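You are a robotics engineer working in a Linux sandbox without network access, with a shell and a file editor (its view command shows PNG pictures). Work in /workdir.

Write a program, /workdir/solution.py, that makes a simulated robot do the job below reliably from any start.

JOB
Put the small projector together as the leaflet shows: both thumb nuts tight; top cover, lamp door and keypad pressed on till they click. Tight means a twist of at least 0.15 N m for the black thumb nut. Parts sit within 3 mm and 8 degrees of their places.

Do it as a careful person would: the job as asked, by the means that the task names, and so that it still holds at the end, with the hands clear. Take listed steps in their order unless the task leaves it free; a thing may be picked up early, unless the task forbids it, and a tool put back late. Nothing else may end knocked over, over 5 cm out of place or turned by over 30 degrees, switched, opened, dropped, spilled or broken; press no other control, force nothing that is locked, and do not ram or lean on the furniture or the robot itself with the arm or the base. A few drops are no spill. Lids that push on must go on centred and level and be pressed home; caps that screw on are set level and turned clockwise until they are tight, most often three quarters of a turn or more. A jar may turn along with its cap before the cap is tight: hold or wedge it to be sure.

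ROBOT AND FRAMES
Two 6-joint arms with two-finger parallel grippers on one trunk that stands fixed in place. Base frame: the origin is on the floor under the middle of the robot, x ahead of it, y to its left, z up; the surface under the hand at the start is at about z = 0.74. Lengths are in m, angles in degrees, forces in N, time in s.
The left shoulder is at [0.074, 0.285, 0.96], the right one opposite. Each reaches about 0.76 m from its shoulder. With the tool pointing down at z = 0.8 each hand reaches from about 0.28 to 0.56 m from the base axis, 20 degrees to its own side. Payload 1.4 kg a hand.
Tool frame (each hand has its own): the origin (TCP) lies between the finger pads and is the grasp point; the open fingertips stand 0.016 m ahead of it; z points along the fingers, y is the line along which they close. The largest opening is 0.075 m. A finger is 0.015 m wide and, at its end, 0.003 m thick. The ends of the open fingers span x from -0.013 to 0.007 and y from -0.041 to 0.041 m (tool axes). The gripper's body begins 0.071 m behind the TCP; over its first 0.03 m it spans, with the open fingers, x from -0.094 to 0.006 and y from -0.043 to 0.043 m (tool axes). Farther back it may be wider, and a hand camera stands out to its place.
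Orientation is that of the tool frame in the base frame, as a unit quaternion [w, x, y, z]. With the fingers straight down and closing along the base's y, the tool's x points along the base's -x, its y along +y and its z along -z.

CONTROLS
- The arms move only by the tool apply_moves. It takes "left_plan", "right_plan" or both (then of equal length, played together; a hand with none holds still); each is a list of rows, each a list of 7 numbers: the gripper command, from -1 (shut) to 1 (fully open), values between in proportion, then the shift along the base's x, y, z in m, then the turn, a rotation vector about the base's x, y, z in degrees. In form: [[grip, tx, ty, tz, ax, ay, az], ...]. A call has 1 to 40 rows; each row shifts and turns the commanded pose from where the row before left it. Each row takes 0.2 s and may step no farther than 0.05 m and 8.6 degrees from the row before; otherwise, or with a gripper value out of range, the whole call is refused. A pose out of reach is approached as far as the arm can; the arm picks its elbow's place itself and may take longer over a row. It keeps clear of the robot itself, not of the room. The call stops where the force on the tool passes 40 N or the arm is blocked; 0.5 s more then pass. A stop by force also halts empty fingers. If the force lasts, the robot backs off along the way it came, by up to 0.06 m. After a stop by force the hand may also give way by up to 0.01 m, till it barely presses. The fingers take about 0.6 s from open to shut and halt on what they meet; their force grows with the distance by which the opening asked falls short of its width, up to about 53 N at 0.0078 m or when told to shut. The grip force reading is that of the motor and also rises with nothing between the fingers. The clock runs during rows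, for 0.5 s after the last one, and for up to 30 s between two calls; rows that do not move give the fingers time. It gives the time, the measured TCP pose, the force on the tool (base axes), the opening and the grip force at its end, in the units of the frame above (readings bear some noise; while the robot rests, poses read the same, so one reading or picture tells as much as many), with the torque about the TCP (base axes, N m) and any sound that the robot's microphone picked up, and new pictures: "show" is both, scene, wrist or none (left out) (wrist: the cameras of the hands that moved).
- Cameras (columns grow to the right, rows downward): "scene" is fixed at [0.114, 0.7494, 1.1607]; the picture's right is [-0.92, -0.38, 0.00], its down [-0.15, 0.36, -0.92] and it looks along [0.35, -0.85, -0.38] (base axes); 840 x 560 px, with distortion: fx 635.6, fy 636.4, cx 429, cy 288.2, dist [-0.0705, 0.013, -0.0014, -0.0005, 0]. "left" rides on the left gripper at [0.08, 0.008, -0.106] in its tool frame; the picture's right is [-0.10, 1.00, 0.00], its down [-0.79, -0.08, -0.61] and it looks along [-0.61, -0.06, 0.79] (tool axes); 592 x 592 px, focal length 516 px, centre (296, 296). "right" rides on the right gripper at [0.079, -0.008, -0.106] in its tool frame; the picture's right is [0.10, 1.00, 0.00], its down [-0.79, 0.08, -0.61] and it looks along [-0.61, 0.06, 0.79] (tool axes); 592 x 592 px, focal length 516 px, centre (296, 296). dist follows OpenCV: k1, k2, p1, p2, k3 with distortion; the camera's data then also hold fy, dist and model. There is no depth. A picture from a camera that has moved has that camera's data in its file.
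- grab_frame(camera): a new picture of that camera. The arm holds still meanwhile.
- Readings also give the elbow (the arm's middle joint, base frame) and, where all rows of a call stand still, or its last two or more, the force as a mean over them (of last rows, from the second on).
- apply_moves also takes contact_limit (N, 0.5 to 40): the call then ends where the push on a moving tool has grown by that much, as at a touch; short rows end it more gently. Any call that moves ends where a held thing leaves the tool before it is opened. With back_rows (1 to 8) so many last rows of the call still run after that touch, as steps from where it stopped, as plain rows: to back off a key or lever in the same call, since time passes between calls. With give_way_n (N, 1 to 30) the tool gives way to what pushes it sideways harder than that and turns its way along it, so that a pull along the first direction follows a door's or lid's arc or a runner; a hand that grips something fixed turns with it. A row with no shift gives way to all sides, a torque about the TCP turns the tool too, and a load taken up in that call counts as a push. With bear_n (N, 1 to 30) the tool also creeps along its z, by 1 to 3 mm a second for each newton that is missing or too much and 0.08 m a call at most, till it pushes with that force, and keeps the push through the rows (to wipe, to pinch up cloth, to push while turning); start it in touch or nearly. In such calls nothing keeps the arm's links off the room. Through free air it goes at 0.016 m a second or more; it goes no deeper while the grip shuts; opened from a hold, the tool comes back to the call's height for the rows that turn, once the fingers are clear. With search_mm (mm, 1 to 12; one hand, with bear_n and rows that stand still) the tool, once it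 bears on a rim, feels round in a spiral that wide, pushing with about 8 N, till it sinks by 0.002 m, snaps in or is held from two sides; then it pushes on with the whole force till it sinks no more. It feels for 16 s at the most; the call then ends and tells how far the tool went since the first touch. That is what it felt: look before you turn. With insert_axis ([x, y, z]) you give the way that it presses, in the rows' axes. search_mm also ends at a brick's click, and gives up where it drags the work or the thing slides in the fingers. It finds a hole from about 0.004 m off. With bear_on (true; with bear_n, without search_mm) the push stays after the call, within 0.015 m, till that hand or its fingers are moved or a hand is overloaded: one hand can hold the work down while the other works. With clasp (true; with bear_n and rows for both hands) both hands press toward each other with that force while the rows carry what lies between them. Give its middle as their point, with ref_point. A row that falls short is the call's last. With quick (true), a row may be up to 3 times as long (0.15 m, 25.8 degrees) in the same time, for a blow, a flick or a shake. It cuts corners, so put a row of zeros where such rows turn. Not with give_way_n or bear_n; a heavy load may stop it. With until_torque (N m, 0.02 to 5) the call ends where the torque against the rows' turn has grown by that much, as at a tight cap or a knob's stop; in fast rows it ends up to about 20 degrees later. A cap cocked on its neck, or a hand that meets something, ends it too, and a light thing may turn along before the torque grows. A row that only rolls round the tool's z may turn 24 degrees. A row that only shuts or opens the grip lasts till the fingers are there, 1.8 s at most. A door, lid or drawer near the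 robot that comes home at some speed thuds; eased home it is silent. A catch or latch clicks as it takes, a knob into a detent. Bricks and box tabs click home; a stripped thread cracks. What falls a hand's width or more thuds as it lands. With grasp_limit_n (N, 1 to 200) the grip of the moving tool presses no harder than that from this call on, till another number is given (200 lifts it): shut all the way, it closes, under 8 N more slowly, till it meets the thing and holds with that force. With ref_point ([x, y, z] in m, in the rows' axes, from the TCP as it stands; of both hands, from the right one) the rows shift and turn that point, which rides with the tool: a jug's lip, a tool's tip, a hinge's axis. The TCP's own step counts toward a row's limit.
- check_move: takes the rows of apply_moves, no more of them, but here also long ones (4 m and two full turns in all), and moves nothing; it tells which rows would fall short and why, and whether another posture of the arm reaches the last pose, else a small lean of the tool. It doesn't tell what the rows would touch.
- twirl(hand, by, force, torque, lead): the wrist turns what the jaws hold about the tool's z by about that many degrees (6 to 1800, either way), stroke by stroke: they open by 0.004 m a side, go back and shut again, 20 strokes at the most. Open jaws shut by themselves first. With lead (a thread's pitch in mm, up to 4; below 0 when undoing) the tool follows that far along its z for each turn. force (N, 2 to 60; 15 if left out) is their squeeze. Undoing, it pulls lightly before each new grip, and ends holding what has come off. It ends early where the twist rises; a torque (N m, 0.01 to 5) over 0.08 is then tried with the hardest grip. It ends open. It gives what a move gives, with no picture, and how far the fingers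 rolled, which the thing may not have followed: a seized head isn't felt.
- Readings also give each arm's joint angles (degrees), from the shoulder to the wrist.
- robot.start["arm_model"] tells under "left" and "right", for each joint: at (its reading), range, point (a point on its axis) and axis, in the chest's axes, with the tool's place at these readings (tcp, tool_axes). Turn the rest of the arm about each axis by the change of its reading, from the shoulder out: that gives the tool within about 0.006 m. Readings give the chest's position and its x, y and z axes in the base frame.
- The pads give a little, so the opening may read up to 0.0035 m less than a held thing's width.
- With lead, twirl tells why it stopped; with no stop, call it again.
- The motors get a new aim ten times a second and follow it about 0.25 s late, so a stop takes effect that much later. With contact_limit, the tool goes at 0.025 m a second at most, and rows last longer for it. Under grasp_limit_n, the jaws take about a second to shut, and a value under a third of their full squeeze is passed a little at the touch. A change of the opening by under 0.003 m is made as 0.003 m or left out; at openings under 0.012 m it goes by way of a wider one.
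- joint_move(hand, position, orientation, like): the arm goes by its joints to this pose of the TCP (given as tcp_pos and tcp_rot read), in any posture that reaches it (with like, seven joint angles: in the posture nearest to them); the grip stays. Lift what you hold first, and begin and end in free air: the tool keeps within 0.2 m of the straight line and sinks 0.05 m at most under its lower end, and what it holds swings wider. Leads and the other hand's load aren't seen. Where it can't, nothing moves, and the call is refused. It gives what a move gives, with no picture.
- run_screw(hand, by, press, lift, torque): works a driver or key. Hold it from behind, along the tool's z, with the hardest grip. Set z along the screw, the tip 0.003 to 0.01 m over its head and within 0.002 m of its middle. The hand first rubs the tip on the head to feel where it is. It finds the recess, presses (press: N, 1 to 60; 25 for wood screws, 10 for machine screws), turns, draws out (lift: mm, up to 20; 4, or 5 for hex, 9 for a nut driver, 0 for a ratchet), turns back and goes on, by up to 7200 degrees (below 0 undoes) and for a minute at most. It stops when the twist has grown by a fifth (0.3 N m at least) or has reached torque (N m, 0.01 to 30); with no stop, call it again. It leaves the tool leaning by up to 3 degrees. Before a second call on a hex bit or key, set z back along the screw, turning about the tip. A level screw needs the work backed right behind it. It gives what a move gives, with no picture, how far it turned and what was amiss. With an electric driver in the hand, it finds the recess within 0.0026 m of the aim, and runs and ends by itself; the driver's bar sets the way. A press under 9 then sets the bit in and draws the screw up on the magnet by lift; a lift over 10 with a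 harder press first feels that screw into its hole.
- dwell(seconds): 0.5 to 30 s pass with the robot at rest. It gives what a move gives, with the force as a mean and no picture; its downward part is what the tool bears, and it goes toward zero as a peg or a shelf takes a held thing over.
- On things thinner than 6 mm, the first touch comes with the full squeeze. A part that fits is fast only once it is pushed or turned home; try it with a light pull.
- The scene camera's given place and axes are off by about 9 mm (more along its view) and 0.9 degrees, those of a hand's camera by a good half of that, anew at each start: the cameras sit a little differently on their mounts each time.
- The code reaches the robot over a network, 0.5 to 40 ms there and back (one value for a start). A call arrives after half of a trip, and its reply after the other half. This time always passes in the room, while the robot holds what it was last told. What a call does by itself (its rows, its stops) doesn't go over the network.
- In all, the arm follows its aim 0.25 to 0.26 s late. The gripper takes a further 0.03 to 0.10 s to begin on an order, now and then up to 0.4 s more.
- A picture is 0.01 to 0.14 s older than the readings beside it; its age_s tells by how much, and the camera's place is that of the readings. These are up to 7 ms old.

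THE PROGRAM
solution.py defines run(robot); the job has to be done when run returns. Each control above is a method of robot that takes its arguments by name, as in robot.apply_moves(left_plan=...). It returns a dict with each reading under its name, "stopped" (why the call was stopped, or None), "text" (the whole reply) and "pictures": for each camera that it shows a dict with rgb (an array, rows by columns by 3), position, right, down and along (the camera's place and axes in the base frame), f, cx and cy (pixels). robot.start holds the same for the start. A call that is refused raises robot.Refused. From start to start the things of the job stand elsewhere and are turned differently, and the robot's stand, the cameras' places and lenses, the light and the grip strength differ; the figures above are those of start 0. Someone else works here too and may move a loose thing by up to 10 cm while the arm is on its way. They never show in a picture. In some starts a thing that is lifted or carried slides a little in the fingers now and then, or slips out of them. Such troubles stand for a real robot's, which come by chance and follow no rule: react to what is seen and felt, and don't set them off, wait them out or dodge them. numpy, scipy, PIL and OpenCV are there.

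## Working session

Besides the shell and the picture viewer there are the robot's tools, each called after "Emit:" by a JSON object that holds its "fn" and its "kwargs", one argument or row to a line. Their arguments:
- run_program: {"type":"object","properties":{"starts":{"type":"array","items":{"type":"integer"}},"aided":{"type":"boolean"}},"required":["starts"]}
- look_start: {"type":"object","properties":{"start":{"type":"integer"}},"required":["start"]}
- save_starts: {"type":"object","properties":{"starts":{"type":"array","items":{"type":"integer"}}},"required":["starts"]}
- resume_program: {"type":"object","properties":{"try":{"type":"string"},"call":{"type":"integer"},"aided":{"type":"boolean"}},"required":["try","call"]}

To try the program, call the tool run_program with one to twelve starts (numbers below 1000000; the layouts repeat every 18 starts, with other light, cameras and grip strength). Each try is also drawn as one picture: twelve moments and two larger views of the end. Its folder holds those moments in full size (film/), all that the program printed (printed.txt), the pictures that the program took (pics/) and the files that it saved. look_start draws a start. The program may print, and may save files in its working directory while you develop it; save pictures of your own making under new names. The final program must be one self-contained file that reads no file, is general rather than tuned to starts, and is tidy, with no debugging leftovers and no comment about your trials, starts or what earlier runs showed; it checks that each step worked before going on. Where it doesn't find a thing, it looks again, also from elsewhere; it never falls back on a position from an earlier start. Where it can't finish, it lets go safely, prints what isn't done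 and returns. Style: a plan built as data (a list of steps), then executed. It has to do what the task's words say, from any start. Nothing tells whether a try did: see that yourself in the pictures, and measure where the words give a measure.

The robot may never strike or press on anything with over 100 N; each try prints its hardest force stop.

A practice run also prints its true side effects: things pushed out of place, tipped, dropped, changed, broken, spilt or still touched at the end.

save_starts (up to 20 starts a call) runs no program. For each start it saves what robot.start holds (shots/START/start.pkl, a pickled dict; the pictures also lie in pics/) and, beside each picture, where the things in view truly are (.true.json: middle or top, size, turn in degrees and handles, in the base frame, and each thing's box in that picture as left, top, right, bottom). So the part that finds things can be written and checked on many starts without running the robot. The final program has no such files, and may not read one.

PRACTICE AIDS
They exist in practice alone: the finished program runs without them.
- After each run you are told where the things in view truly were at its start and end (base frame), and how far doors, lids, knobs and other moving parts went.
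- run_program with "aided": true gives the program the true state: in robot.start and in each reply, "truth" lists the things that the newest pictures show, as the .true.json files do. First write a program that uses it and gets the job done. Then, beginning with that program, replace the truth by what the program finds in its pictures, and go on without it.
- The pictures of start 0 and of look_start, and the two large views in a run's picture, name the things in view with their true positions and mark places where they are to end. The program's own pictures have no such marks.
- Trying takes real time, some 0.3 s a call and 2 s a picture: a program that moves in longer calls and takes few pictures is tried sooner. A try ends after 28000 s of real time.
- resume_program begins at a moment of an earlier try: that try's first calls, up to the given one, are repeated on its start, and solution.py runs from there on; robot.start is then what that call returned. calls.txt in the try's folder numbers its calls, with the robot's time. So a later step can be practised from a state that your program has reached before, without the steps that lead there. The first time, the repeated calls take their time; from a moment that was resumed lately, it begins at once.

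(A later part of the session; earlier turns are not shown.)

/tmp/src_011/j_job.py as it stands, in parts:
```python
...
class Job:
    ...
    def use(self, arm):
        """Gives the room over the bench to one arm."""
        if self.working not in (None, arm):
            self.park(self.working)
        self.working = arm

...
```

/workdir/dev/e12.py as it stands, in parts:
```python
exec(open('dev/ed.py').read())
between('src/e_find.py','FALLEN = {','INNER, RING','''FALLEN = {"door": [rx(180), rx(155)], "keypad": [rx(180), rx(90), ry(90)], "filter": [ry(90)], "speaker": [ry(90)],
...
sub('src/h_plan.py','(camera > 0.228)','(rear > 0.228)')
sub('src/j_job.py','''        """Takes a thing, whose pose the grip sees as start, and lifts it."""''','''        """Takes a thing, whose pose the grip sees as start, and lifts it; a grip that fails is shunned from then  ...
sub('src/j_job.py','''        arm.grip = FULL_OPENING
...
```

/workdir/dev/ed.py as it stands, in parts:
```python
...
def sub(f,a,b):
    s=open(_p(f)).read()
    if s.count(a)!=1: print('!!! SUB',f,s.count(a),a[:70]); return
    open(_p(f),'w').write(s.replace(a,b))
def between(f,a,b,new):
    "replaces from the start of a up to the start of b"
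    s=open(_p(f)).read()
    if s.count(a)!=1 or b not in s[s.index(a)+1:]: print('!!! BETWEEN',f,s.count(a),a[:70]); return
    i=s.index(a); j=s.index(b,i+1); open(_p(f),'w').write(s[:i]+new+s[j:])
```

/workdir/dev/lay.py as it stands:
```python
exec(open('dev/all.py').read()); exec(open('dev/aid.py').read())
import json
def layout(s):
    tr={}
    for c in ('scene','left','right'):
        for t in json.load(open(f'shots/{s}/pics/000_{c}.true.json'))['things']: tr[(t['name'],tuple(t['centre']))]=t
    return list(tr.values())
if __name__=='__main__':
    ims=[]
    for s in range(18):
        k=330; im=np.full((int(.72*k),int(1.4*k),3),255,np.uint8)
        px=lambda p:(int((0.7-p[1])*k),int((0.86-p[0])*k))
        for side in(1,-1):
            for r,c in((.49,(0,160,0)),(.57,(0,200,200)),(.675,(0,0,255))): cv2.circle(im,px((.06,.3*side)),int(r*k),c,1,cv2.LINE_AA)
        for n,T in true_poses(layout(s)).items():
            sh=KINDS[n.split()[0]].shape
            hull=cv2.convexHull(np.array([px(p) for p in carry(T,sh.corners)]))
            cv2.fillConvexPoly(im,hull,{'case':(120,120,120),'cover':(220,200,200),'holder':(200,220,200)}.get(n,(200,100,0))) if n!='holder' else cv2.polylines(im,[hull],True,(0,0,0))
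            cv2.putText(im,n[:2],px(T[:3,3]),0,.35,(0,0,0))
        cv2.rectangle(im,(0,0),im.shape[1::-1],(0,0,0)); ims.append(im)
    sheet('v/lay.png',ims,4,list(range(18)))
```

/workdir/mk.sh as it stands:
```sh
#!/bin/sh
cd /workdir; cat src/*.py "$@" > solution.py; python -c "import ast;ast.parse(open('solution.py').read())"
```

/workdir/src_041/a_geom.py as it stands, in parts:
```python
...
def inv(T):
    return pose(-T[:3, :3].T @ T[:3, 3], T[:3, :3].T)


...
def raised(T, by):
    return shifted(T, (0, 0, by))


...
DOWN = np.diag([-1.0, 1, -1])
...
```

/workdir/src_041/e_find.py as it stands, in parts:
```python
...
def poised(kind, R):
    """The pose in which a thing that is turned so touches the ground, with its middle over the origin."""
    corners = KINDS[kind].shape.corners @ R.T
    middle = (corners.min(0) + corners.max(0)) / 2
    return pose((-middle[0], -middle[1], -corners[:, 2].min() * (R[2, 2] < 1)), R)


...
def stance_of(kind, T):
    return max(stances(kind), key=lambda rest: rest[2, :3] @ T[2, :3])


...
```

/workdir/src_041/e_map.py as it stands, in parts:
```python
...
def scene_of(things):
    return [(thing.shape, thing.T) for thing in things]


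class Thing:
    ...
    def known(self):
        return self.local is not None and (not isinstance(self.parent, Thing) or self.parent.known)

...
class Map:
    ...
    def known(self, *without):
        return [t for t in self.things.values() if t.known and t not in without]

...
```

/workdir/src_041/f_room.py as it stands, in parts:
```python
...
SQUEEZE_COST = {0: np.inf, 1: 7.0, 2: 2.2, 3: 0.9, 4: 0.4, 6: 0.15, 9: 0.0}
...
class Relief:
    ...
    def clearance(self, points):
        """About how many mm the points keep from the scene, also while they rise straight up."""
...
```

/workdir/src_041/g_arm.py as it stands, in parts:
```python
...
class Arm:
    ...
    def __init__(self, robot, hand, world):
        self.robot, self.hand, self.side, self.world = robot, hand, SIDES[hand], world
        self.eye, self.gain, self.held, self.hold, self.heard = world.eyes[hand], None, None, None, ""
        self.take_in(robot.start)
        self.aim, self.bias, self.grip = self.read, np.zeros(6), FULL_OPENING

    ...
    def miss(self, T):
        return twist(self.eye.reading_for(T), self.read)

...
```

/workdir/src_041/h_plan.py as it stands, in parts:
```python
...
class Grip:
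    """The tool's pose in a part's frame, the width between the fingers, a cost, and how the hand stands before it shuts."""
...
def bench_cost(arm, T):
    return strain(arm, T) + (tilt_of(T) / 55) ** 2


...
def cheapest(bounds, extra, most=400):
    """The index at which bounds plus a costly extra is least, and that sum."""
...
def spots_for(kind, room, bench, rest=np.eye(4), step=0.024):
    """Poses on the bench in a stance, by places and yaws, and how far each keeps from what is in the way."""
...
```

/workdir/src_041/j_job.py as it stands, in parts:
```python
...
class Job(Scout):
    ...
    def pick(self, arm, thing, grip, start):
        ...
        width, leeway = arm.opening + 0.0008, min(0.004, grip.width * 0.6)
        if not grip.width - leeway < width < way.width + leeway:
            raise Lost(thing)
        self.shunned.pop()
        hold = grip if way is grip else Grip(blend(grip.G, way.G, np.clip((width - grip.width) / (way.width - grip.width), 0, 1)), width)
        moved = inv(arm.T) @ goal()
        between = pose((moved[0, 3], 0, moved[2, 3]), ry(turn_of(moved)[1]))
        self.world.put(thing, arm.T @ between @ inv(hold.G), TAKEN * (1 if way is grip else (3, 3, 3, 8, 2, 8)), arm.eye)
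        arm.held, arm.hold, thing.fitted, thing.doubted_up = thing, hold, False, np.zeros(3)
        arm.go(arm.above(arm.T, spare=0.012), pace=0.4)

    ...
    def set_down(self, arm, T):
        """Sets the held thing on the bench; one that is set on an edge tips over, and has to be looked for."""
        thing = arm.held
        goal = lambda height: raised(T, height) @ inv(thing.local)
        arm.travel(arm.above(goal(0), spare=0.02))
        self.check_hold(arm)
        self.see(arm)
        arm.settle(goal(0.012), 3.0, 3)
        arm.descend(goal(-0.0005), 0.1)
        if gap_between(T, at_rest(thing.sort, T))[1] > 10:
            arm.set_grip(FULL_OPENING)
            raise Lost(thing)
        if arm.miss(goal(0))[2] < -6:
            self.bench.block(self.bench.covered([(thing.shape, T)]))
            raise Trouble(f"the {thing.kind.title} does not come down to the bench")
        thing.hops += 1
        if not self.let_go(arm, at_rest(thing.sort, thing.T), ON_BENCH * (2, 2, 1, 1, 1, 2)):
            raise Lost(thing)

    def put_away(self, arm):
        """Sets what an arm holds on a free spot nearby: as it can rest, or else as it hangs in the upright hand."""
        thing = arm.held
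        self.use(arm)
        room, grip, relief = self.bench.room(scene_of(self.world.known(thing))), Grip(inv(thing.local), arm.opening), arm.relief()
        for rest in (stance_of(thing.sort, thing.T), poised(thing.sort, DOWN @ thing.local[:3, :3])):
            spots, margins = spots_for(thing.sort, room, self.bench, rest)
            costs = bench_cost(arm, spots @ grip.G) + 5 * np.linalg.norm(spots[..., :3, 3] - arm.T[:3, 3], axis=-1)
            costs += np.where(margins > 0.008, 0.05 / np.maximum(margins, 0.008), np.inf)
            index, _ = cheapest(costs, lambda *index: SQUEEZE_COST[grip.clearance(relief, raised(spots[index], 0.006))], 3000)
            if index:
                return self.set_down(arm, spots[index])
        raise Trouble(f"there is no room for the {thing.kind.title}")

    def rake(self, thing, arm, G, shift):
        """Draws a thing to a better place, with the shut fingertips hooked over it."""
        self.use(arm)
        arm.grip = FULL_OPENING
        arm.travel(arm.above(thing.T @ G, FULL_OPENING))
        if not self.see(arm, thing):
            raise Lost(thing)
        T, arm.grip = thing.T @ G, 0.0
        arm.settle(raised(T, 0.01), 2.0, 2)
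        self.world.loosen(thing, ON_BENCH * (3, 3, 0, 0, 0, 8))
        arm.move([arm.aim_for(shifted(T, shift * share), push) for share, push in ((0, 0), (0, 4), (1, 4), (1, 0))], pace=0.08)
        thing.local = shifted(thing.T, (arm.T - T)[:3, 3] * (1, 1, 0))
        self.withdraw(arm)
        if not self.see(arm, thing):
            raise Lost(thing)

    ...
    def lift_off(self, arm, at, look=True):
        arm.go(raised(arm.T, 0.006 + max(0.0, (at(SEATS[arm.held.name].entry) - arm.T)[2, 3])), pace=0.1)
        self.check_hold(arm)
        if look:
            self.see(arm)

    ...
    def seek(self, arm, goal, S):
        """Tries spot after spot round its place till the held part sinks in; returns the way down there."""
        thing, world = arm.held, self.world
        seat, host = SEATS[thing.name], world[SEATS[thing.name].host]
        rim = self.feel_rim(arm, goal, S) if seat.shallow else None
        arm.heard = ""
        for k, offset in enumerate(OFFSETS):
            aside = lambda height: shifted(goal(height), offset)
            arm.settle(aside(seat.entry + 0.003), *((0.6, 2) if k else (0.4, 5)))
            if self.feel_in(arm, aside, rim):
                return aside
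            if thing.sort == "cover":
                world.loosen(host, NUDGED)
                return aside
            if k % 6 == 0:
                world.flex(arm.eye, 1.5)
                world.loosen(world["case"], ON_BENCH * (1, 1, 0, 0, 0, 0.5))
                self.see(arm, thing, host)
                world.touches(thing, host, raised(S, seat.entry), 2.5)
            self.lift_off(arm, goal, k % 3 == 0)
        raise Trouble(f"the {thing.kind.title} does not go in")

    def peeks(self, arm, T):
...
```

```bash
cd /workdir && python - <<'E'
exec(open('dev/ed.py').read())
f='src/j_job.py'
sub(f,'''        arm.held, arm.hold, thing.fitted, thing.doubted_up = thing, hold, False, np.zeros(3)
''','''        arm.held, arm.hold, arm.origin = thing, hold, thing.T
        thing.fitted, thing.doubted_up = False, np.zeros(3)
''')
sub(f,'''        if arm.miss(goal(0))[2] < -6:
''','''        if arm.miss(goal(0))[2] < -6 - 400 * arm.droop and self.free_spot(arm, (thing.shape, T)) is not None:
''')
between(f,'    def put_away(self, arm):','    def rake(self','''    def free_spot(self, arm, *taken):
        """A free spot nearby for what an arm holds, as it can rest or else as it hangs in the upright hand; or None."""
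        thing = arm.held
        room = self.bench.room(scene_of(self.world.known(thing)) + list(taken))
        grip, relief = Grip(inv(thing.local), arm.opening), arm.relief()
        for rest in (stance_of(thing.sort, thing.T), poised(thing.sort, DOWN @ thing.local[:3, :3])):
            spots, margins = spots_for(thing.sort, room, self.bench, rest)
            costs = bench_cost(arm, spots @ grip.G) + 5 * np.linalg.norm(spots[..., :3, 3] - arm.T[:3, 3], axis=-1)
            costs += np.where(margins > 0.008, 0.05 / np.maximum(margins, 0.008), np.inf)
            index, _ = cheapest(costs, lambda *index: SQUEEZE_COST[grip.clearance(relief, raised(spots[index], 0.006))], 3000)
            if index:
                return spots[index]
        return None

    def put_away(self, arm):
        """Sets what an arm holds on a free spot or, if there is none, back where it was taken from."""
        self.use(arm)
        T = self.free_spot(arm)
        self.set_down(arm, arm.origin if T is None else T)

''')
sub(f,'''        """Tries spot after spot round its place till the held part sinks in; returns the way down there."""
''','''        """Tries spot after spot round its place till the held part sinks in; returns the way down there.

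        A part that goes in nowhere is set down, so that it is gripped anew."""
''')
sub(f,'''            self.lift_off(arm, goal, k % 3 == 0)
        raise Trouble''','''            self.lift_off(arm, goal, k % 3 == 0)
        self.put_away(arm)
        raise Trouble''')
sub('src/g_arm.py','''        self.eye, self.gain, self.held, self.hold, self.heard = world.eyes[hand], None, None, None, ""
''','''        self.eye, self.gain, self.heard = world.eyes[hand], None, ""
        self.held = self.hold = self.origin = None
''')
E
diff -r src_041 src; cat dev/ed.py; grep -n "def T" -A6 src/e_map.py; sed -n 60,140p dev/trace.py; cat mkr.sh
```

```text
diff -r src_041/g_arm.py src/g_arm.py
70c70,71
<         self.eye, self.gain, self.held, self.hold, self.heard = world.eyes[hand], None, None, None, ""
---
>         self.eye, self.gain, self.heard = world.eyes[hand], None, ""
>         self.held = self.hold = self.origin = None
diff -r src_041/j_job.py src/j_job.py
56c56,57
<         arm.held, arm.hold, thing.fitted, thing.doubted_up = thing, hold, False, np.zeros(3)
---
>         arm.held, arm.hold, arm.origin = thing, hold, thing.T
>         thing.fitted, thing.doubted_up = False, np.zeros(3)
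100c101
<         if arm.miss(goal(0))[2] < -6:
---
>         if arm.miss(goal(0))[2] < -6 - 400 * arm.droop and self.free_spot(arm, (thing.shape, T)) is not None:
107,108c108,109
<     def put_away(self, arm):
<         """Sets what an arm holds on a free spot nearby: as it can rest, or else as it hangs in the upright hand."""
---
>     def free_spot(self, arm, *taken):
>         """A free spot nearby for what an arm holds, as it can rest or else as it hangs in the upright hand; or None."""
110,111c111,112
<         self.use(arm)
<         room, grip, relief = self.bench.room(scene_of(self.world.known(thing))), Grip(inv(thing.local), arm.opening), arm.relief()
---
>         room = self.bench.room(scene_of(self.world.known(thing)) + list(taken))
>         grip, relief = Grip(inv(thing.local), arm.opening), arm.relief()
118,119c119,126
<                 return self.set_down(arm, spots[index])
<         raise Trouble(f"there is no room for the {thing.kind.title}")
---
>                 return spots[index]
>         return None
> 
>     def put_away(self, arm):
>         """Sets what an arm holds on a free spot or, if there is none, back where it was taken from."""
>         self.use(arm)
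>         T = self.free_spot(arm)
>         self.set_down(arm, arm.origin if T is None else T)
177c184,186
<         """Tries spot after spot round its place till the held part sinks in; returns the way down there."""
---
>         """Tries spot after spot round its place till the held part sinks in; returns the way down there.
> 
>         A part that goes in nowhere is set down, so that it is gripped anew."""
195a205
>         self.put_away(arm)
import os
def _p(f): return f'/workdir/{f}' if '/' in f else f'/workdir/src/{f}'
def sub(f,a,b):
    s=open(_p(f)).read()
    if s.count(a)!=1: print('!!! SUB',f,s.count(a),a[:70]); return
    open(_p(f),'w').write(s.replace(a,b))
def between(f,a,b,new):
    "replaces from the start of a up to the start of b"
    s=open(_p(f)).read()
    if s.count(a)!=1 or b not in s[s.index(a)+1:]: print('!!! BETWEEN',f,s.count(a),a[:70]); return
    i=s.index(a); j=s.index(b,i+1); open(_p(f),'w').write(s[:i]+new+s[j:])
38:    def T(self):
39-        if self.local is None:
40-            raise Lost(self)
41-        return self.local if self.parent is None else self.parent.T @ self.local
42-
43-    @property
44-    def known(self):
wrap_(Arm,'play',before=lambda a,*x,**k:(a.aim,a.read),after=after_play)
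wrap_(Map,'touches',before=lambda w,t,h,S,x:say('    touches',twist(t.T,h.T@S)))
wrap_(Thing,'forget',before=lambda t:t.known and DEV['step'] and (say('  FORGET',t.name),note('g')))
wrap_(Job,'feel_rim',after=lambda j,r,c,*a:say('    rim %.1f'%(r*1000)))
wrap_(Bench,'block',before=lambda b,c:(say('  BLOCK',c.sum()),note('B')))
wrap_(Job,'rake',before=lambda j,t,*a:(say('  RAKE',t.name,t.T[:3,3]*1000,yaw_of(t.T)),note('R')),after=lambda j,r,c,t,*a:say('  raked',t.T[:3,3]*1000,yaw_of(t.T)))
wrap_(Job,'stroke',after=lambda j,r,c,a,at,*x:say('    stroke',round(r[0]),'%.2f'%r[1],x[2:],[round(v*100) for v in x[1][-3:]],twist(a.T,at(r[0])),a.force,a.torque,'%.1f'%(a.opening*1000)))
def before_recover(j,*a):
    say('  RECOVER',a and a[0] and a[0].name); note('T')
wrap_(Job,'recover',before=before_recover)
_ti=Trouble.__init__
def ti_(s,*a): _ti(s,*a); say('  TROUBLE',*a)
Trouble.__init__=ti_
SHARED={**{id(k):('kind',n) for n,k in KINDS.items()},**{id(k.shape):('shape',n) for n,k in KINDS.items()}}
class Pk(pickle.Pickler):
    def persistent_id(s,o):
        if isinstance(o,Proxy): return ('robot',0)
        if isinstance(o,type) and globals().get(o.__name__) is o and o is not Rotation: return ('cls',o.__name__)
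        return SHARED.get(id(o))
def dump(job,i):
    j=copy.copy(job); j.view=None; j.lookouts={a:l.view for a,l in job.lookouts.items()}; j.bench=copy.copy(job.bench); j.bench.points=j.bench.ground=None
    c=job.world['case']; sh,c.shape=c.shape,None; b=io.BytesIO(); Pk(b).dump(j); c.shape=sh
    pickle.dump(dict(step=i,t=DEV['t'],job=zlib.compress(b.getvalue())),open(f'state{i}.pkl','wb'))
def restore(robot,blob):
    d=pickle.loads(blob)
    class Up(pickle.Unpickler):
        def persistent_load(s,p): return robot if p[0]=='robot' else globals()[p[1]] if p[0]=='cls' else KINDS[p[1]] if p[0]=='kind' else KINDS[p[1]].shape
    j=Up(io.BytesIO(zlib.decompress(d['job']))).load(); b=j.bench; DEV['t']=d['t']
    b.points=b.CORNER+np.moveaxis(np.indices(b.SIZE),0,-1)*b.CELL; b.ground=np.dstack([b.points,np.full(b.SIZE,BENCH)]).reshape(-1,3)
    j.lookouts={a:Lookouts(a,v,b.places) for a,v in j.lookouts.items()}
    j.world['case'].shape=Shape(case_solids(min(12,sum(t.fitted for t in j.world.known()))))
    return j,d['step']
def save_logs():
    pickle.dump(DEV['log'],open('log.pkl','wb')); pickle.dump(DEV.get('moves'),open('moves.pkl','wb'))
_carry=carry_out
def carry_out(job,step):
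    i=PLAN.index(step) if step in PLAN else 99
    if i>DEV.get('stop',99) and i<99: return 'stopped for the test'
    say('STEP',i,step.words,'call',DEV['n']); DEV['step']=i; note(f' {i}:')
    if 0<i<99: dump(job,i)
    return _carry(job,step)
_run=run
def run(robot):
    global Job
    robot=Proxy(robot)
    try:
        if 'BLOB' in globals():
            job,first=restore(robot,BLOB)
            if 'patch' in globals(): patch(job)
            for step in PLAN[first:]:
                why=carry_out(job,step)
                if why: print('FAILED',step.words,why); break
            carry_out(job,LAST_STEP)
        else: _run(robot)
    except Exception: traceback.print_exc(file=sys.stdout); say(traceback.format_exc())
    finally:
        save_logs(); import re; print(re.sub(r' \d+:(?= |$)','',''.join(DEV['brief'])),'| step',DEV['step'],'real %.0f cpu %.0f'%(time.time()-DEV['t0'],time.process_time()))
#!/bin/sh
# mkr.sh run start state files... : build with an embedded state; prints the call to resume from
cd /workdir; R=runs/$(printf %03d $1)_start$2; S=$R/state$3.pkl; shift; shift; shift
python - $S $R <<'P'
import sys,base64,zlib,pickle
b=open(sys.argv[1],'rb').read(); t=pickle.loads(b)['t']
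open('/tmp/blob.py','w').write(f"\nimport base64,zlib\nBLOB=zlib.decompress(base64.b64decode({base64.b64encode(zlib.compress(b))!r}))\n")
L=[l.split() for l in open(sys.argv[2]+'/calls.txt')]; print(sys.argv[2],'t',t,[l for l in L if abs(float(l[1])-t)<0.7])
P
./mk.sh /tmp/blob.py "$@"
```

```bash
cd /workdir && for s in 396 404 405 400 410 397; do echo "=== $s"; grep -B5 -A4 "TROUBLE" runs/041_start$s/trace.txt | grep -v "settled\|^--" | sed 's/the commanded pose is now the measured one//' | cut -c1-170 | head -24; done
```

```text
=== 396
 309.3     see#40 fan 0.89/0.85/193 d1.1,0.3 | holder 0.99/0.99/57 d0.1,0.1
 309.3   INSERT fan right tilt -0
 318.3     see#41 fan 0.57/0.49/186 s23 d3.0,0.4 | case 0.95/0.92/610 d0.9,0.2 | keypad 0.90/0.83/176 d0.5,0.0 | speaker 1.00/1.00/60 d0.7,0.1 | nut 1 1.00/1.00/54 d0.1,0
 323.4     see#42 fan~ 0.66/0.57/245 s8 d6.7,5.5 | case 0.92/0.90/585 s11 d2.6,0.2 | keypad 0.87/0.80/161 d0.4,0.1 | speaker 1.00/1.00/28 d0.2,0.1 | nut 1 0.99/0.99/76 d0
 330.2   TROUBLE something is in the way of the right hand
 330.2   RECOVER None
 331.5     see#43 fan~ 0.77/0.70/222 d5.0,3.2 | case 0.95/0.93/519 d0.9,0.1 | speaker 1.00/1.00/75 d0.1,0.0 | spacer 2 1.00/1.00/31 d0.1,0.9
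 331.5   INSERT fan right tilt -3
 334.2     see#44 fan 0.84/0.82/209 d0.3,0.2 | case 0.94/0.92/660 d0.3,0.1 | keypad 0.94/0.87/179 d0.1,0.0 | speaker 0.97/0.95/74 d0.1,0.1 | nut 1 1.00/1.00/48 d0.2,0.1 |
1172.0     see#138 case 0.97/0.95/30 d0.3,0.2 | cover 0.94/0.91/319 d1.0,0.2 | keypad 0.90/0.78/329 d0.7,0.1
1180.3     descended [-0.6 -0.1  0.4 -0.1  0.2 -0.1]
1181.2     closed 26.6 52.8
1183.2       ! apply_moves {} {'stopped': 'stopped in row 4 (right hand): the held thing left the tool; '}
1183.2   TROUBLE stopped in row 4 (right hand): the held thing left the tool; 
1183.2   RECOVER None
1183.2   FORGET cover
1186.2   FIND case ['cover']
1186.2     scan#139 right video:2.3 mains:1.9 case:2.2 nut 1:2.0 keypad:2.1 lamp:2.5 wheel:1.8 filter:2.9 nut 2:1.8 spacer 2:1.9 door:2.6 spacer 1:1.8 speaker:1.9 ballast
=== 404
1140.0 STEP 18 put on the top cover call 759
1145.5     scan#132 right door:2.6 keypad:2.0 holder:1.7 cover:3.2 | missing 0
1148.0     scan#133 right holder:1.7 keypad:2.0 cover:3.2 | missing 0
1148.0   PICK cover left at [596.9 246.9] tilt 25 w 17 
1159.5     see#134 cover 0.17/0.16/411 d2.7,0.7 REJ | door 0.73/0.65/389 d0.1,0.1
1159.5   TROUBLE the top cover is not where it was
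1159.5   RECOVER cover
1159.5   FORGET cover
1161.0   FIND case ['cover']
1167.0     scan#135 left door:2.6 keypad:2.0 cover:3.0 | missing 0
=== 405
 621.4     descended [-1.1  0.6 -0.2 -0.  -0.   0.1]
 622.7     closed 23.2 26.2
 623.4     see#84 video 0.88/0.81/498 d1.6,0.1 | cover 0.21/0.20/130 s8 d2.4,0.1 REJ | nut 1 0.93/0.92/161 d2.0,0.1
 623.4   INSERT video right tilt -0
 629.9     see#85 video 0.84/0.83/433 d0.2,0.1 | case 0.50/0.27/137 d0.4,0.0 REJ | cover 0.82/0.84/56 d0.2,0.0
 629.9   TROUBLE the bottom case is not where it was
 629.9   RECOVER case
 629.9   FORGET case
 630.8   FIND case ['case']
 635.8     scan#86 right video:2.0 door:2.5 nut 1:1.7 keypad:1.9 holder:2.2 cover:2.9 | missing 1
=== 400
 693.5   SET spacer 2 [ 496. -504.] -105 lean 0
 702.0     see#92 spacer 2 0.70/0.64/46 d0.1,0.1 | holder 0.60/0.60/27 d1.0,0.0
 708.2     descended [-0.7  0.5  0.2 -0.1  0.1 -0.1]
 712.6     see#93 holder 0.43/0.42/99 d0.9,0.1 REJ | spacer 2 0.35/0.36/70 d0.7,0.0 REJ
 712.6   TROUBLE the spacer is not where it was
 712.6   RECOVER spacer 2
 712.6   FORGET spacer 2
 714.0   FIND case ['spacer 2']
 719.6     scan#94 right holder:2.8 case:2.4 spacer 2:1.7 | missing 0
=== 410
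 497.1   SET mains [472.   0.] -75 lean 0
 503.2     see#66 mains 0.50/0.50/619 d0.3,0.6 | cover 0.36/0.36/64 d1.8,0.1 REJ | video 0.60/0.60/142 d1.2,0.1 | keypad 0.82/0.83/95 d0.7,0.1 | speaker 0.75/0.72/182 d1.
 507.6     descended [-0.4  0.4 -1.  -0.1 -0.2  0.4]
 513.2     see#67 cover 0.30/0.29/268 d0.6,0.1 REJ | video 0.85/0.84/264 d0.1,0.0 | mains 0.34/0.31/293 d3.5,0.2 REJ | keypad 0.79/0.78/92 d0.1,0.0 | speaker 0.63/0.63/16
 513.2   TROUBLE the mains board is not where it was
 513.2   RECOVER mains
 513.2   FORGET mains
 514.7   FIND case ['mains']
 520.2     scan#68 right video:1.7 filter:2.7 nut 1:1.9 keypad:2.2 holder:2.1 mains:1.6 nut 2:1.8 door:2.7 spacer 1:2.1 speaker:1.6 spacer 2:2.0 cover:2.8 | missing 0
=== 397
 197.6     seated [ 0.2 -0.3 -1.  -0.3  0.4 -0.2]
 197.6 STEP 3 fit the optical unit call 123
 197.6   PICK optics right at [626.5 -86.8] tilt 38 w 56 
 209.8   FORGET optics
 209.8     see#26 optics 0.02/0.03/618 d0.6,0.2 REJ | fan 0.93/0.93/276 d0.1,0.0
 209.8   TROUBLE the optical unit is not where it was
 209.8   RECOVER optics
 211.3   FIND case ['optics']
 215.2     scan#27 right mains:1.9 case:2.2 lamp:2.3 holder:2.2 ballast:1.6 filter:1.9 optics:1.8 fan:1.9 | missing 0
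 215.2   PICK optics right at [ 674.7 -153.9] tilt 50 w 56 
 482.7 STEP 8 fit the mains board call 322
 482.7   PICK mains right at [ 656.7 -233.1] tilt 32 w 26 
 489.3     see#61 mains 0.83/0.75/900 d0.6,0.2
 497.3     descended [-2.7 -0.7 -4.8 -0.2  0.4 -0.1]
 497.3   TROUBLE the fingers do not get down round the mains board
 497.3   RECOVER None
 499.0   PICK mains right at [ 657.  -233.1] tilt 44 w 26 
 502.6     see#62 mains 0.82/0.63/794 d2.5,0.2
```

```bash
cd /workdir && awk '/STEP 18 /,/STEP 20 /' runs/041_start396/trace.txt | grep -v "settled" | sed 's/the commanded pose is now the measured one//' | cut -c1-150 | tail -48
```

```text
1109.1 STEP 18 put on the top cover call 742
1109.1   PICK cover left at [443.6 202.7] tilt -0 w 27 
1116.7     see#132 cover 0.91/0.88/366 d1.9,0.2 | door 0.86/0.80/54 d0.6,0.1
1121.7     descended [-0.  -0.4 -0.2 -0.1 -0.2 -0.2]
1122.7     closed 26.6 53.1
1123.6     see#133 cover 0.82/0.71/269 d0.5,0.2 | door 0.89/0.82/82 d0.4,0.0
1123.6   INSERT cover left tilt -0
1128.9     see#134 cover 0.86/0.69/265 d0.1,0.1 | case 0.92/0.89/94 d1.0,0.1 | keypad 0.91/0.83/386 d0.8,0.1 | nut 1 0.94/0.92/39 d0.8,0.2
1135.8     see#135 cover 0.79/0.71/268 d0.1,0.0 | case 0.15/0.69/27 d0.5,0.0 REJ | holder 0.87/0.88/55 d1.9,0.2 | keypad 0.92/0.85/357 s8 d1.6,0.1
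1141.5     see#136 cover 0.83/0.81/244 d0.1,0.1 | keypad 0.89/0.79/325 d0.4,0.1
1151.3     felt True [ 0.   0.9  1.3 -0.1  0.1  0.1] [0.1, 1.7, 1.3] z 814.8
1155.5     see#137 cover~ 0.88/0.84/313 d2.0,0.2 | holder 0.98/0.95/134 d1.0,0.1 | keypad 0.87/0.78/325 d0.6,0.1
1155.5     NOT SEATED [3.2 2.4 1.2 0.4 0.4 0.2]
1155.5   PICK cover right at [399.8 -78.3] tilt -0 w 27 
1172.0     see#138 case 0.97/0.95/30 d0.3,0.2 | cover 0.94/0.91/319 d1.0,0.2 | keypad 0.90/0.78/329 d0.7,0.1
1180.3     descended [-0.6 -0.1  0.4 -0.1  0.2 -0.1]
1181.2     closed 26.6 52.8
1183.2       ! apply_moves {} {'stopped': 'stopped in row 4 (right hand): the held thing left the tool; '}
1183.2   TROUBLE stopped in row 4 (right hand): the held thing left the tool; 
1183.2   RECOVER None
1183.2   FORGET cover
1186.2   FIND case ['cover']
1186.2     scan#139 right video:2.3 mains:1.9 case:2.2 nut 1:2.0 keypad:2.1 lamp:2.5 wheel:1.8 filter:2.9 nut 2:1.8 spacer 2:1.9 door:2.6 spacer 1:1.8
1191.1     RUMMAGED cover 3.05 [394.7 -77.  767.3] lean 3
1191.1     scan#140 right video:2.3 mains:1.9 case:2.2 nut 1:2.0 keypad:2.1 lamp:2.5 wheel:1.8 filter:2.9 nut 2:1.8 spacer 2:1.9 fan:2.0 door:2.6 spac
1191.1   PICK cover right at [394.7 -77. ] tilt -0 w 27 
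1196.8     see#141 cover 0.97/0.97/299 d1.0,0.4 | keypad 0.90/0.79/326 d0.4,0.0
1203.0     descended [-1.6 -0.3 -1.1  0.1 -0.2 -0.2]
1204.0     closed 26.6 53.3
1205.3     see#142 cover 0.82/0.78/270 d1.4,0.6 | keypad 0.90/0.77/350 d1.0,0.1 | nut 2 0.67/0.69/107 s35 d3.8,1.1
1205.3   INSERT cover right tilt -0
1210.2     see#143 cover 0.68/0.61/252 d0.1,0.0 | case 0.97/0.93/205 d1.3,0.2 | keypad 0.63/0.47/28 d1.5,0.2 | nut 2 0.91/0.87/76 d0.2,0.1
1217.8     see#144 cover 0.65/0.55/271 s29 d1.6,3.4 | case 0.77/0.72/37 d0.8,0.1 | keypad 0.91/0.79/428 d0.9,0.1 | nut 2 0.83/0.73/69 d0.2,0.1
1222.8     see#145 cover 0.61/0.49/266 d1.0,0.2 | keypad 0.89/0.77/424 d0.4,0.1
1232.3     felt True [-0.4 -1.1  3.6  0.1 -0.3  0.3] [1.7, 2.8, 5.2] z 815.9
1235.7     see#146 cover~ 0.95/0.93/291 d2.3,0.6 | keypad 0.89/0.75/391 d0.6,0.1
1235.7     seated [-0.2  0.1  1.9  0.1  0.5  0.2]
1235.7 STEP 19 press the top cover home call 829
1238.5     see#147 cover 0.97/0.97/395 d0.9,0.3 | keypad 0.62/0.36/131 d0.3,0.0
1244.8       ! apply_moves {} {'heard': 'snap'}
1246.9     pushed True [-1.7 -0.4 -0.7  0.2  0.2  0.1]
1248.8     see#148 cover 0.98/0.98/396 d0.7,0.3 | keypad 0.89/0.69/120 d0.5,0.0
1248.8 STEP 20 put in the keypad call 842
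```

```bash
cd /workdir && ./mk.sh && timeout 500 python dev/dry.py 6 11 14 2>&1 | tail -12 | cut -c1-260; ./mkr.sh 41 407 18 dev/trace.py
```

```text
== 6 case [0.41 0.02] -90 -> [0.4 0. ] 75 2.1s
   clearing 0.3s []
   optics r32(6.1) r10 | fan r-0L(7.8) r50 r-0 | video l32(4.2) l-0 6.0s
== 11 case [ 0.61 -0.15] -160 -> [ 0.46 -0.1 ] 105 1.1s
   clearing 0.4s ['*spacer 2 r-0(3.7)']
   *spacer 2 r-0(3.7) | optics r56(7.8) r-0 | lamp r32(4.1) r-0 | blower r38(4.4) r-0 | mains r28(7.0) | nut 1 l-0(3.1) r-0 | nut 2 l-0(3.1) r-0 | cover l25(6.4) l10 | door l-0(3.2) r-0 5.4s
== 14 case [0.67 0.04] 173 -> [ 0.5 -0.5] 90 0.9s
   clearing 0.3s ['*ballast r10(4.0)']
   fan r32(6.7) r-20 | lamp r64k(24.3) r18 | blower r50(8.5) r18 | mains r56(9.4) r-10 | spacer 2 l-10(3.7) r-10 | video l18(3.5) r-0 | nut 1 l-0(5.4) r-0 | nut 2 l-0(3.1) r-0 | cover l44(7.7) r10 | keypad l18(3.3) r-0 | door l18(4.8) r-10 8.0s
runs/041_start407 t 1744.6 [['1198', '1744.6', 's', 'apply_moves']]
```

Emit:
{"fn": "resume_program", "kwargs": {
  "try": "041_start407",
  "call": 1198
}}

```text
start 407: the program ran to its end; ended at 2043 s after 216 calls; force stops 0; side effects: none; picture: runs/042_start407/film.png
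truly, at the start (base frame, m): projector bottom case middle [0.607, -0.149, 0.764], turned -160.0 degrees; optical unit middle [0.677, -0.541, 0.761], turned 29.0 degrees; colour wheel cassette middle [0.425, -0.355, 0.771], turned 0.0 degrees; lamp cartridge middle [0.578, -0.523, 0.764], turned 23.0 degrees; exhaust fan middle [0.427, -0.511, 0.765], turned -163.0 degrees; lamp blower middle [0.644, -0.431, 0.748], turned 1.0 degrees; ballast card middle [0.362, -0.457, 0.758], turned 133.0 degrees; mains board middle [0.633, -0.312, 0.752], turned 89.0 degrees; small loudspeaker middle [0.531, -0.445, 0.755], turned -14.0 degrees; pleated filter middle [0.425, -0.271, 0.769], turned 0.0 degrees; video board middle [0.382, 0.091, 0.748], turned -100.0 degrees; board spacer middle [0.371, -0.227, 0.752], turned -20.0 degrees; board spacer middle [0.386, -0.108, 0.752], turned -157.0 degrees; black thumb nut middle [0.36, 0.218, 0.749], turned -151.0 degrees; black thumb nut middle [0.445, 0.332, 0.749], turned 145.0 degrees; projector top cover middle [0.631, 0.148, 0.761], turned -6.0 degrees
truly, at the end (base frame, m): projector bottom case middle [0.563, -0.298, 0.764], turned 87.0 degrees; projector top cover middle [0.563, -0.298, 0.786], turned 87.0 degrees; lamp door middle [0.595, -0.346, 0.81], turned -93.0 degrees; keypad middle [0.53, -0.267, 0.807], turned 87.0 degrees; slotted module holder middle [0.424, -0.355, 0.748], turned -90.0 degrees
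 18:h 20:h 22:h | step 99 real 1858 cpu 13
```

```bash
cd /workdir; awk '/STEP 18 /,/STEP 20 /' runs/042_start407/trace.txt | grep -v "settled" | cut -c1-150 | head -40; cat dev/ends.py
```

```text
1744.6 STEP 18 put on the top cover call 0
1749.7     scan#0 right spacer 1:1.8 wheel:2.3 lamp:2.1 blower:2.5 fan:2.1 holder:2.8 video:2.1 ballast:2.0 case:2.4 nut 1:1.5 | missing 0
1752.2     scan#1 right lamp:2.1 case:2.4 ballast:2.0 blower:2.5 fan:2.1 holder:2.8 | missing 0
1752.2   PICK cover right at [625.5 151.1] tilt 56 w 17 
1758.4     see#2 cover 0.80/0.70/362 d1.2,0.1 | keypad 0.87/0.78/137 d1.2,0.1
1766.4     descended [-0.6 -1.3  1.8 -0.2  0.  -0.3]
1767.3     closed 16.5 52.8
1768.2     see#3 cover 0.51/0.49/97 d1.7,0.4 | keypad 0.59/0.49/353 d1.8,0.1
1768.2   SET cover [ 496. -552.] 15 lean 0
1780.1     see#4 cover 0.41/0.29/97 d0.6,1.3 REJ
1784.6     descended [-0.4  0.7 -0.8  0.1 -0.3  0.1]
1787.5     see#5 cover 0.71/0.58/315 d1.2,0.3
1787.5   PICK cover right at [ 497. -553.] tilt 10 w 27 
1791.7     see#6 case 0.89/0.74/275 d0.7,0.1 | cover 0.96/0.93/289 d2.5,0.3 | holder 0.82/0.58/87 d0.1,0.1
1795.9     descended [-0.4 -0.2 -1.   0.2 -0.1  0.2]
1796.8     closed 26.6 53.6
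1797.8     see#7 cover 0.96/0.95/274 d1.2,0.3 | case 0.93/0.84/205 d0.9,0.1 | holder 0.78/0.62/158 d0.1,0.0
1797.8   INSERT cover right tilt 10
1803.4     see#8 cover 0.76/0.67/268 d0.1,0.0 | case 0.59/0.65/37 d1.0,0.1 | holder 0.87/0.79/195 d1.4,0.1 | nut 2 0.97/0.95/44 d0.7,0.3
1808.7     see#9 cover 0.77/0.69/269 d0.0,0.0 | case 0.76/0.79/34 s11 d2.0,0.2 | holder 0.87/0.79/193 d0.8,0.1 | nut 2 0.92/0.86/46 d0.6,0.1
1813.5     see#10 cover 0.88/0.84/273 d0.1,0.0 | holder 0.68/0.47/246 d0.8,0.1 | nut 2 0.17/0.24/38 d0.3,0.0 REJ
1821.6     felt True [-0.3 -1.5  2.1 -0.1 -0.   0.1] [7.4, 1.1, 0.7] z 813.6
1824.9     see#11 cover~ 0.89/0.83/348 d2.2,0.3 | holder 0.64/0.44/230 d0.3,0.0 | keypad 0.98/0.98/433 d1.0,0.1
1824.9     seated [-0.8  0.1  1.8  0.1  0.3  0.1]
1824.9 STEP 19 press the top cover home call 61
1832.9     see#12 cover 0.94/0.92/450 d1.6,0.4 | holder 0.88/0.84/191 s13 d1.4,0.3
1840.4       ! apply_moves {} {'heard': 'snap'}
1842.1     pushed True [-1.5  0.6 -0.2  0.2 -0.   0.5]
1844.8     see#13 cover 0.92/0.88/388 d0.6,0.3 | holder 0.89/0.89/109 d0.3,0.1
1844.8 STEP 20 put in the keypad call 74
# montage of the last hand-camera picture of each try of a run
import sys,glob,cv2,numpy as np
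ims=[]
for d in sorted(glob.glob(f'/workdir/runs/{int(sys.argv[1]):03d}_start*')):
    fs=sorted((f for f in glob.glob(d+'/pics/*') if f.endswith(('.png','.jpg')) and 'scene' not in f),key=lambda f:int(f.split('/')[-1].split('_')[0]))
    im=cv2.resize(cv2.imread(fs[-1]),(400,400),interpolation=cv2.INTER_AREA); cv2.putText(im,d.split('start')[1],(5,22),0,.8,(255,0,255),2); ims.append(im)
while len(ims)%4: ims.append(ims[0]*0)
cv2.imwrite('/workdir/v/s.jpg',np.vstack([np.hstack(ims[i:i+4]) for i in range(0,len(ims),4)]))
```

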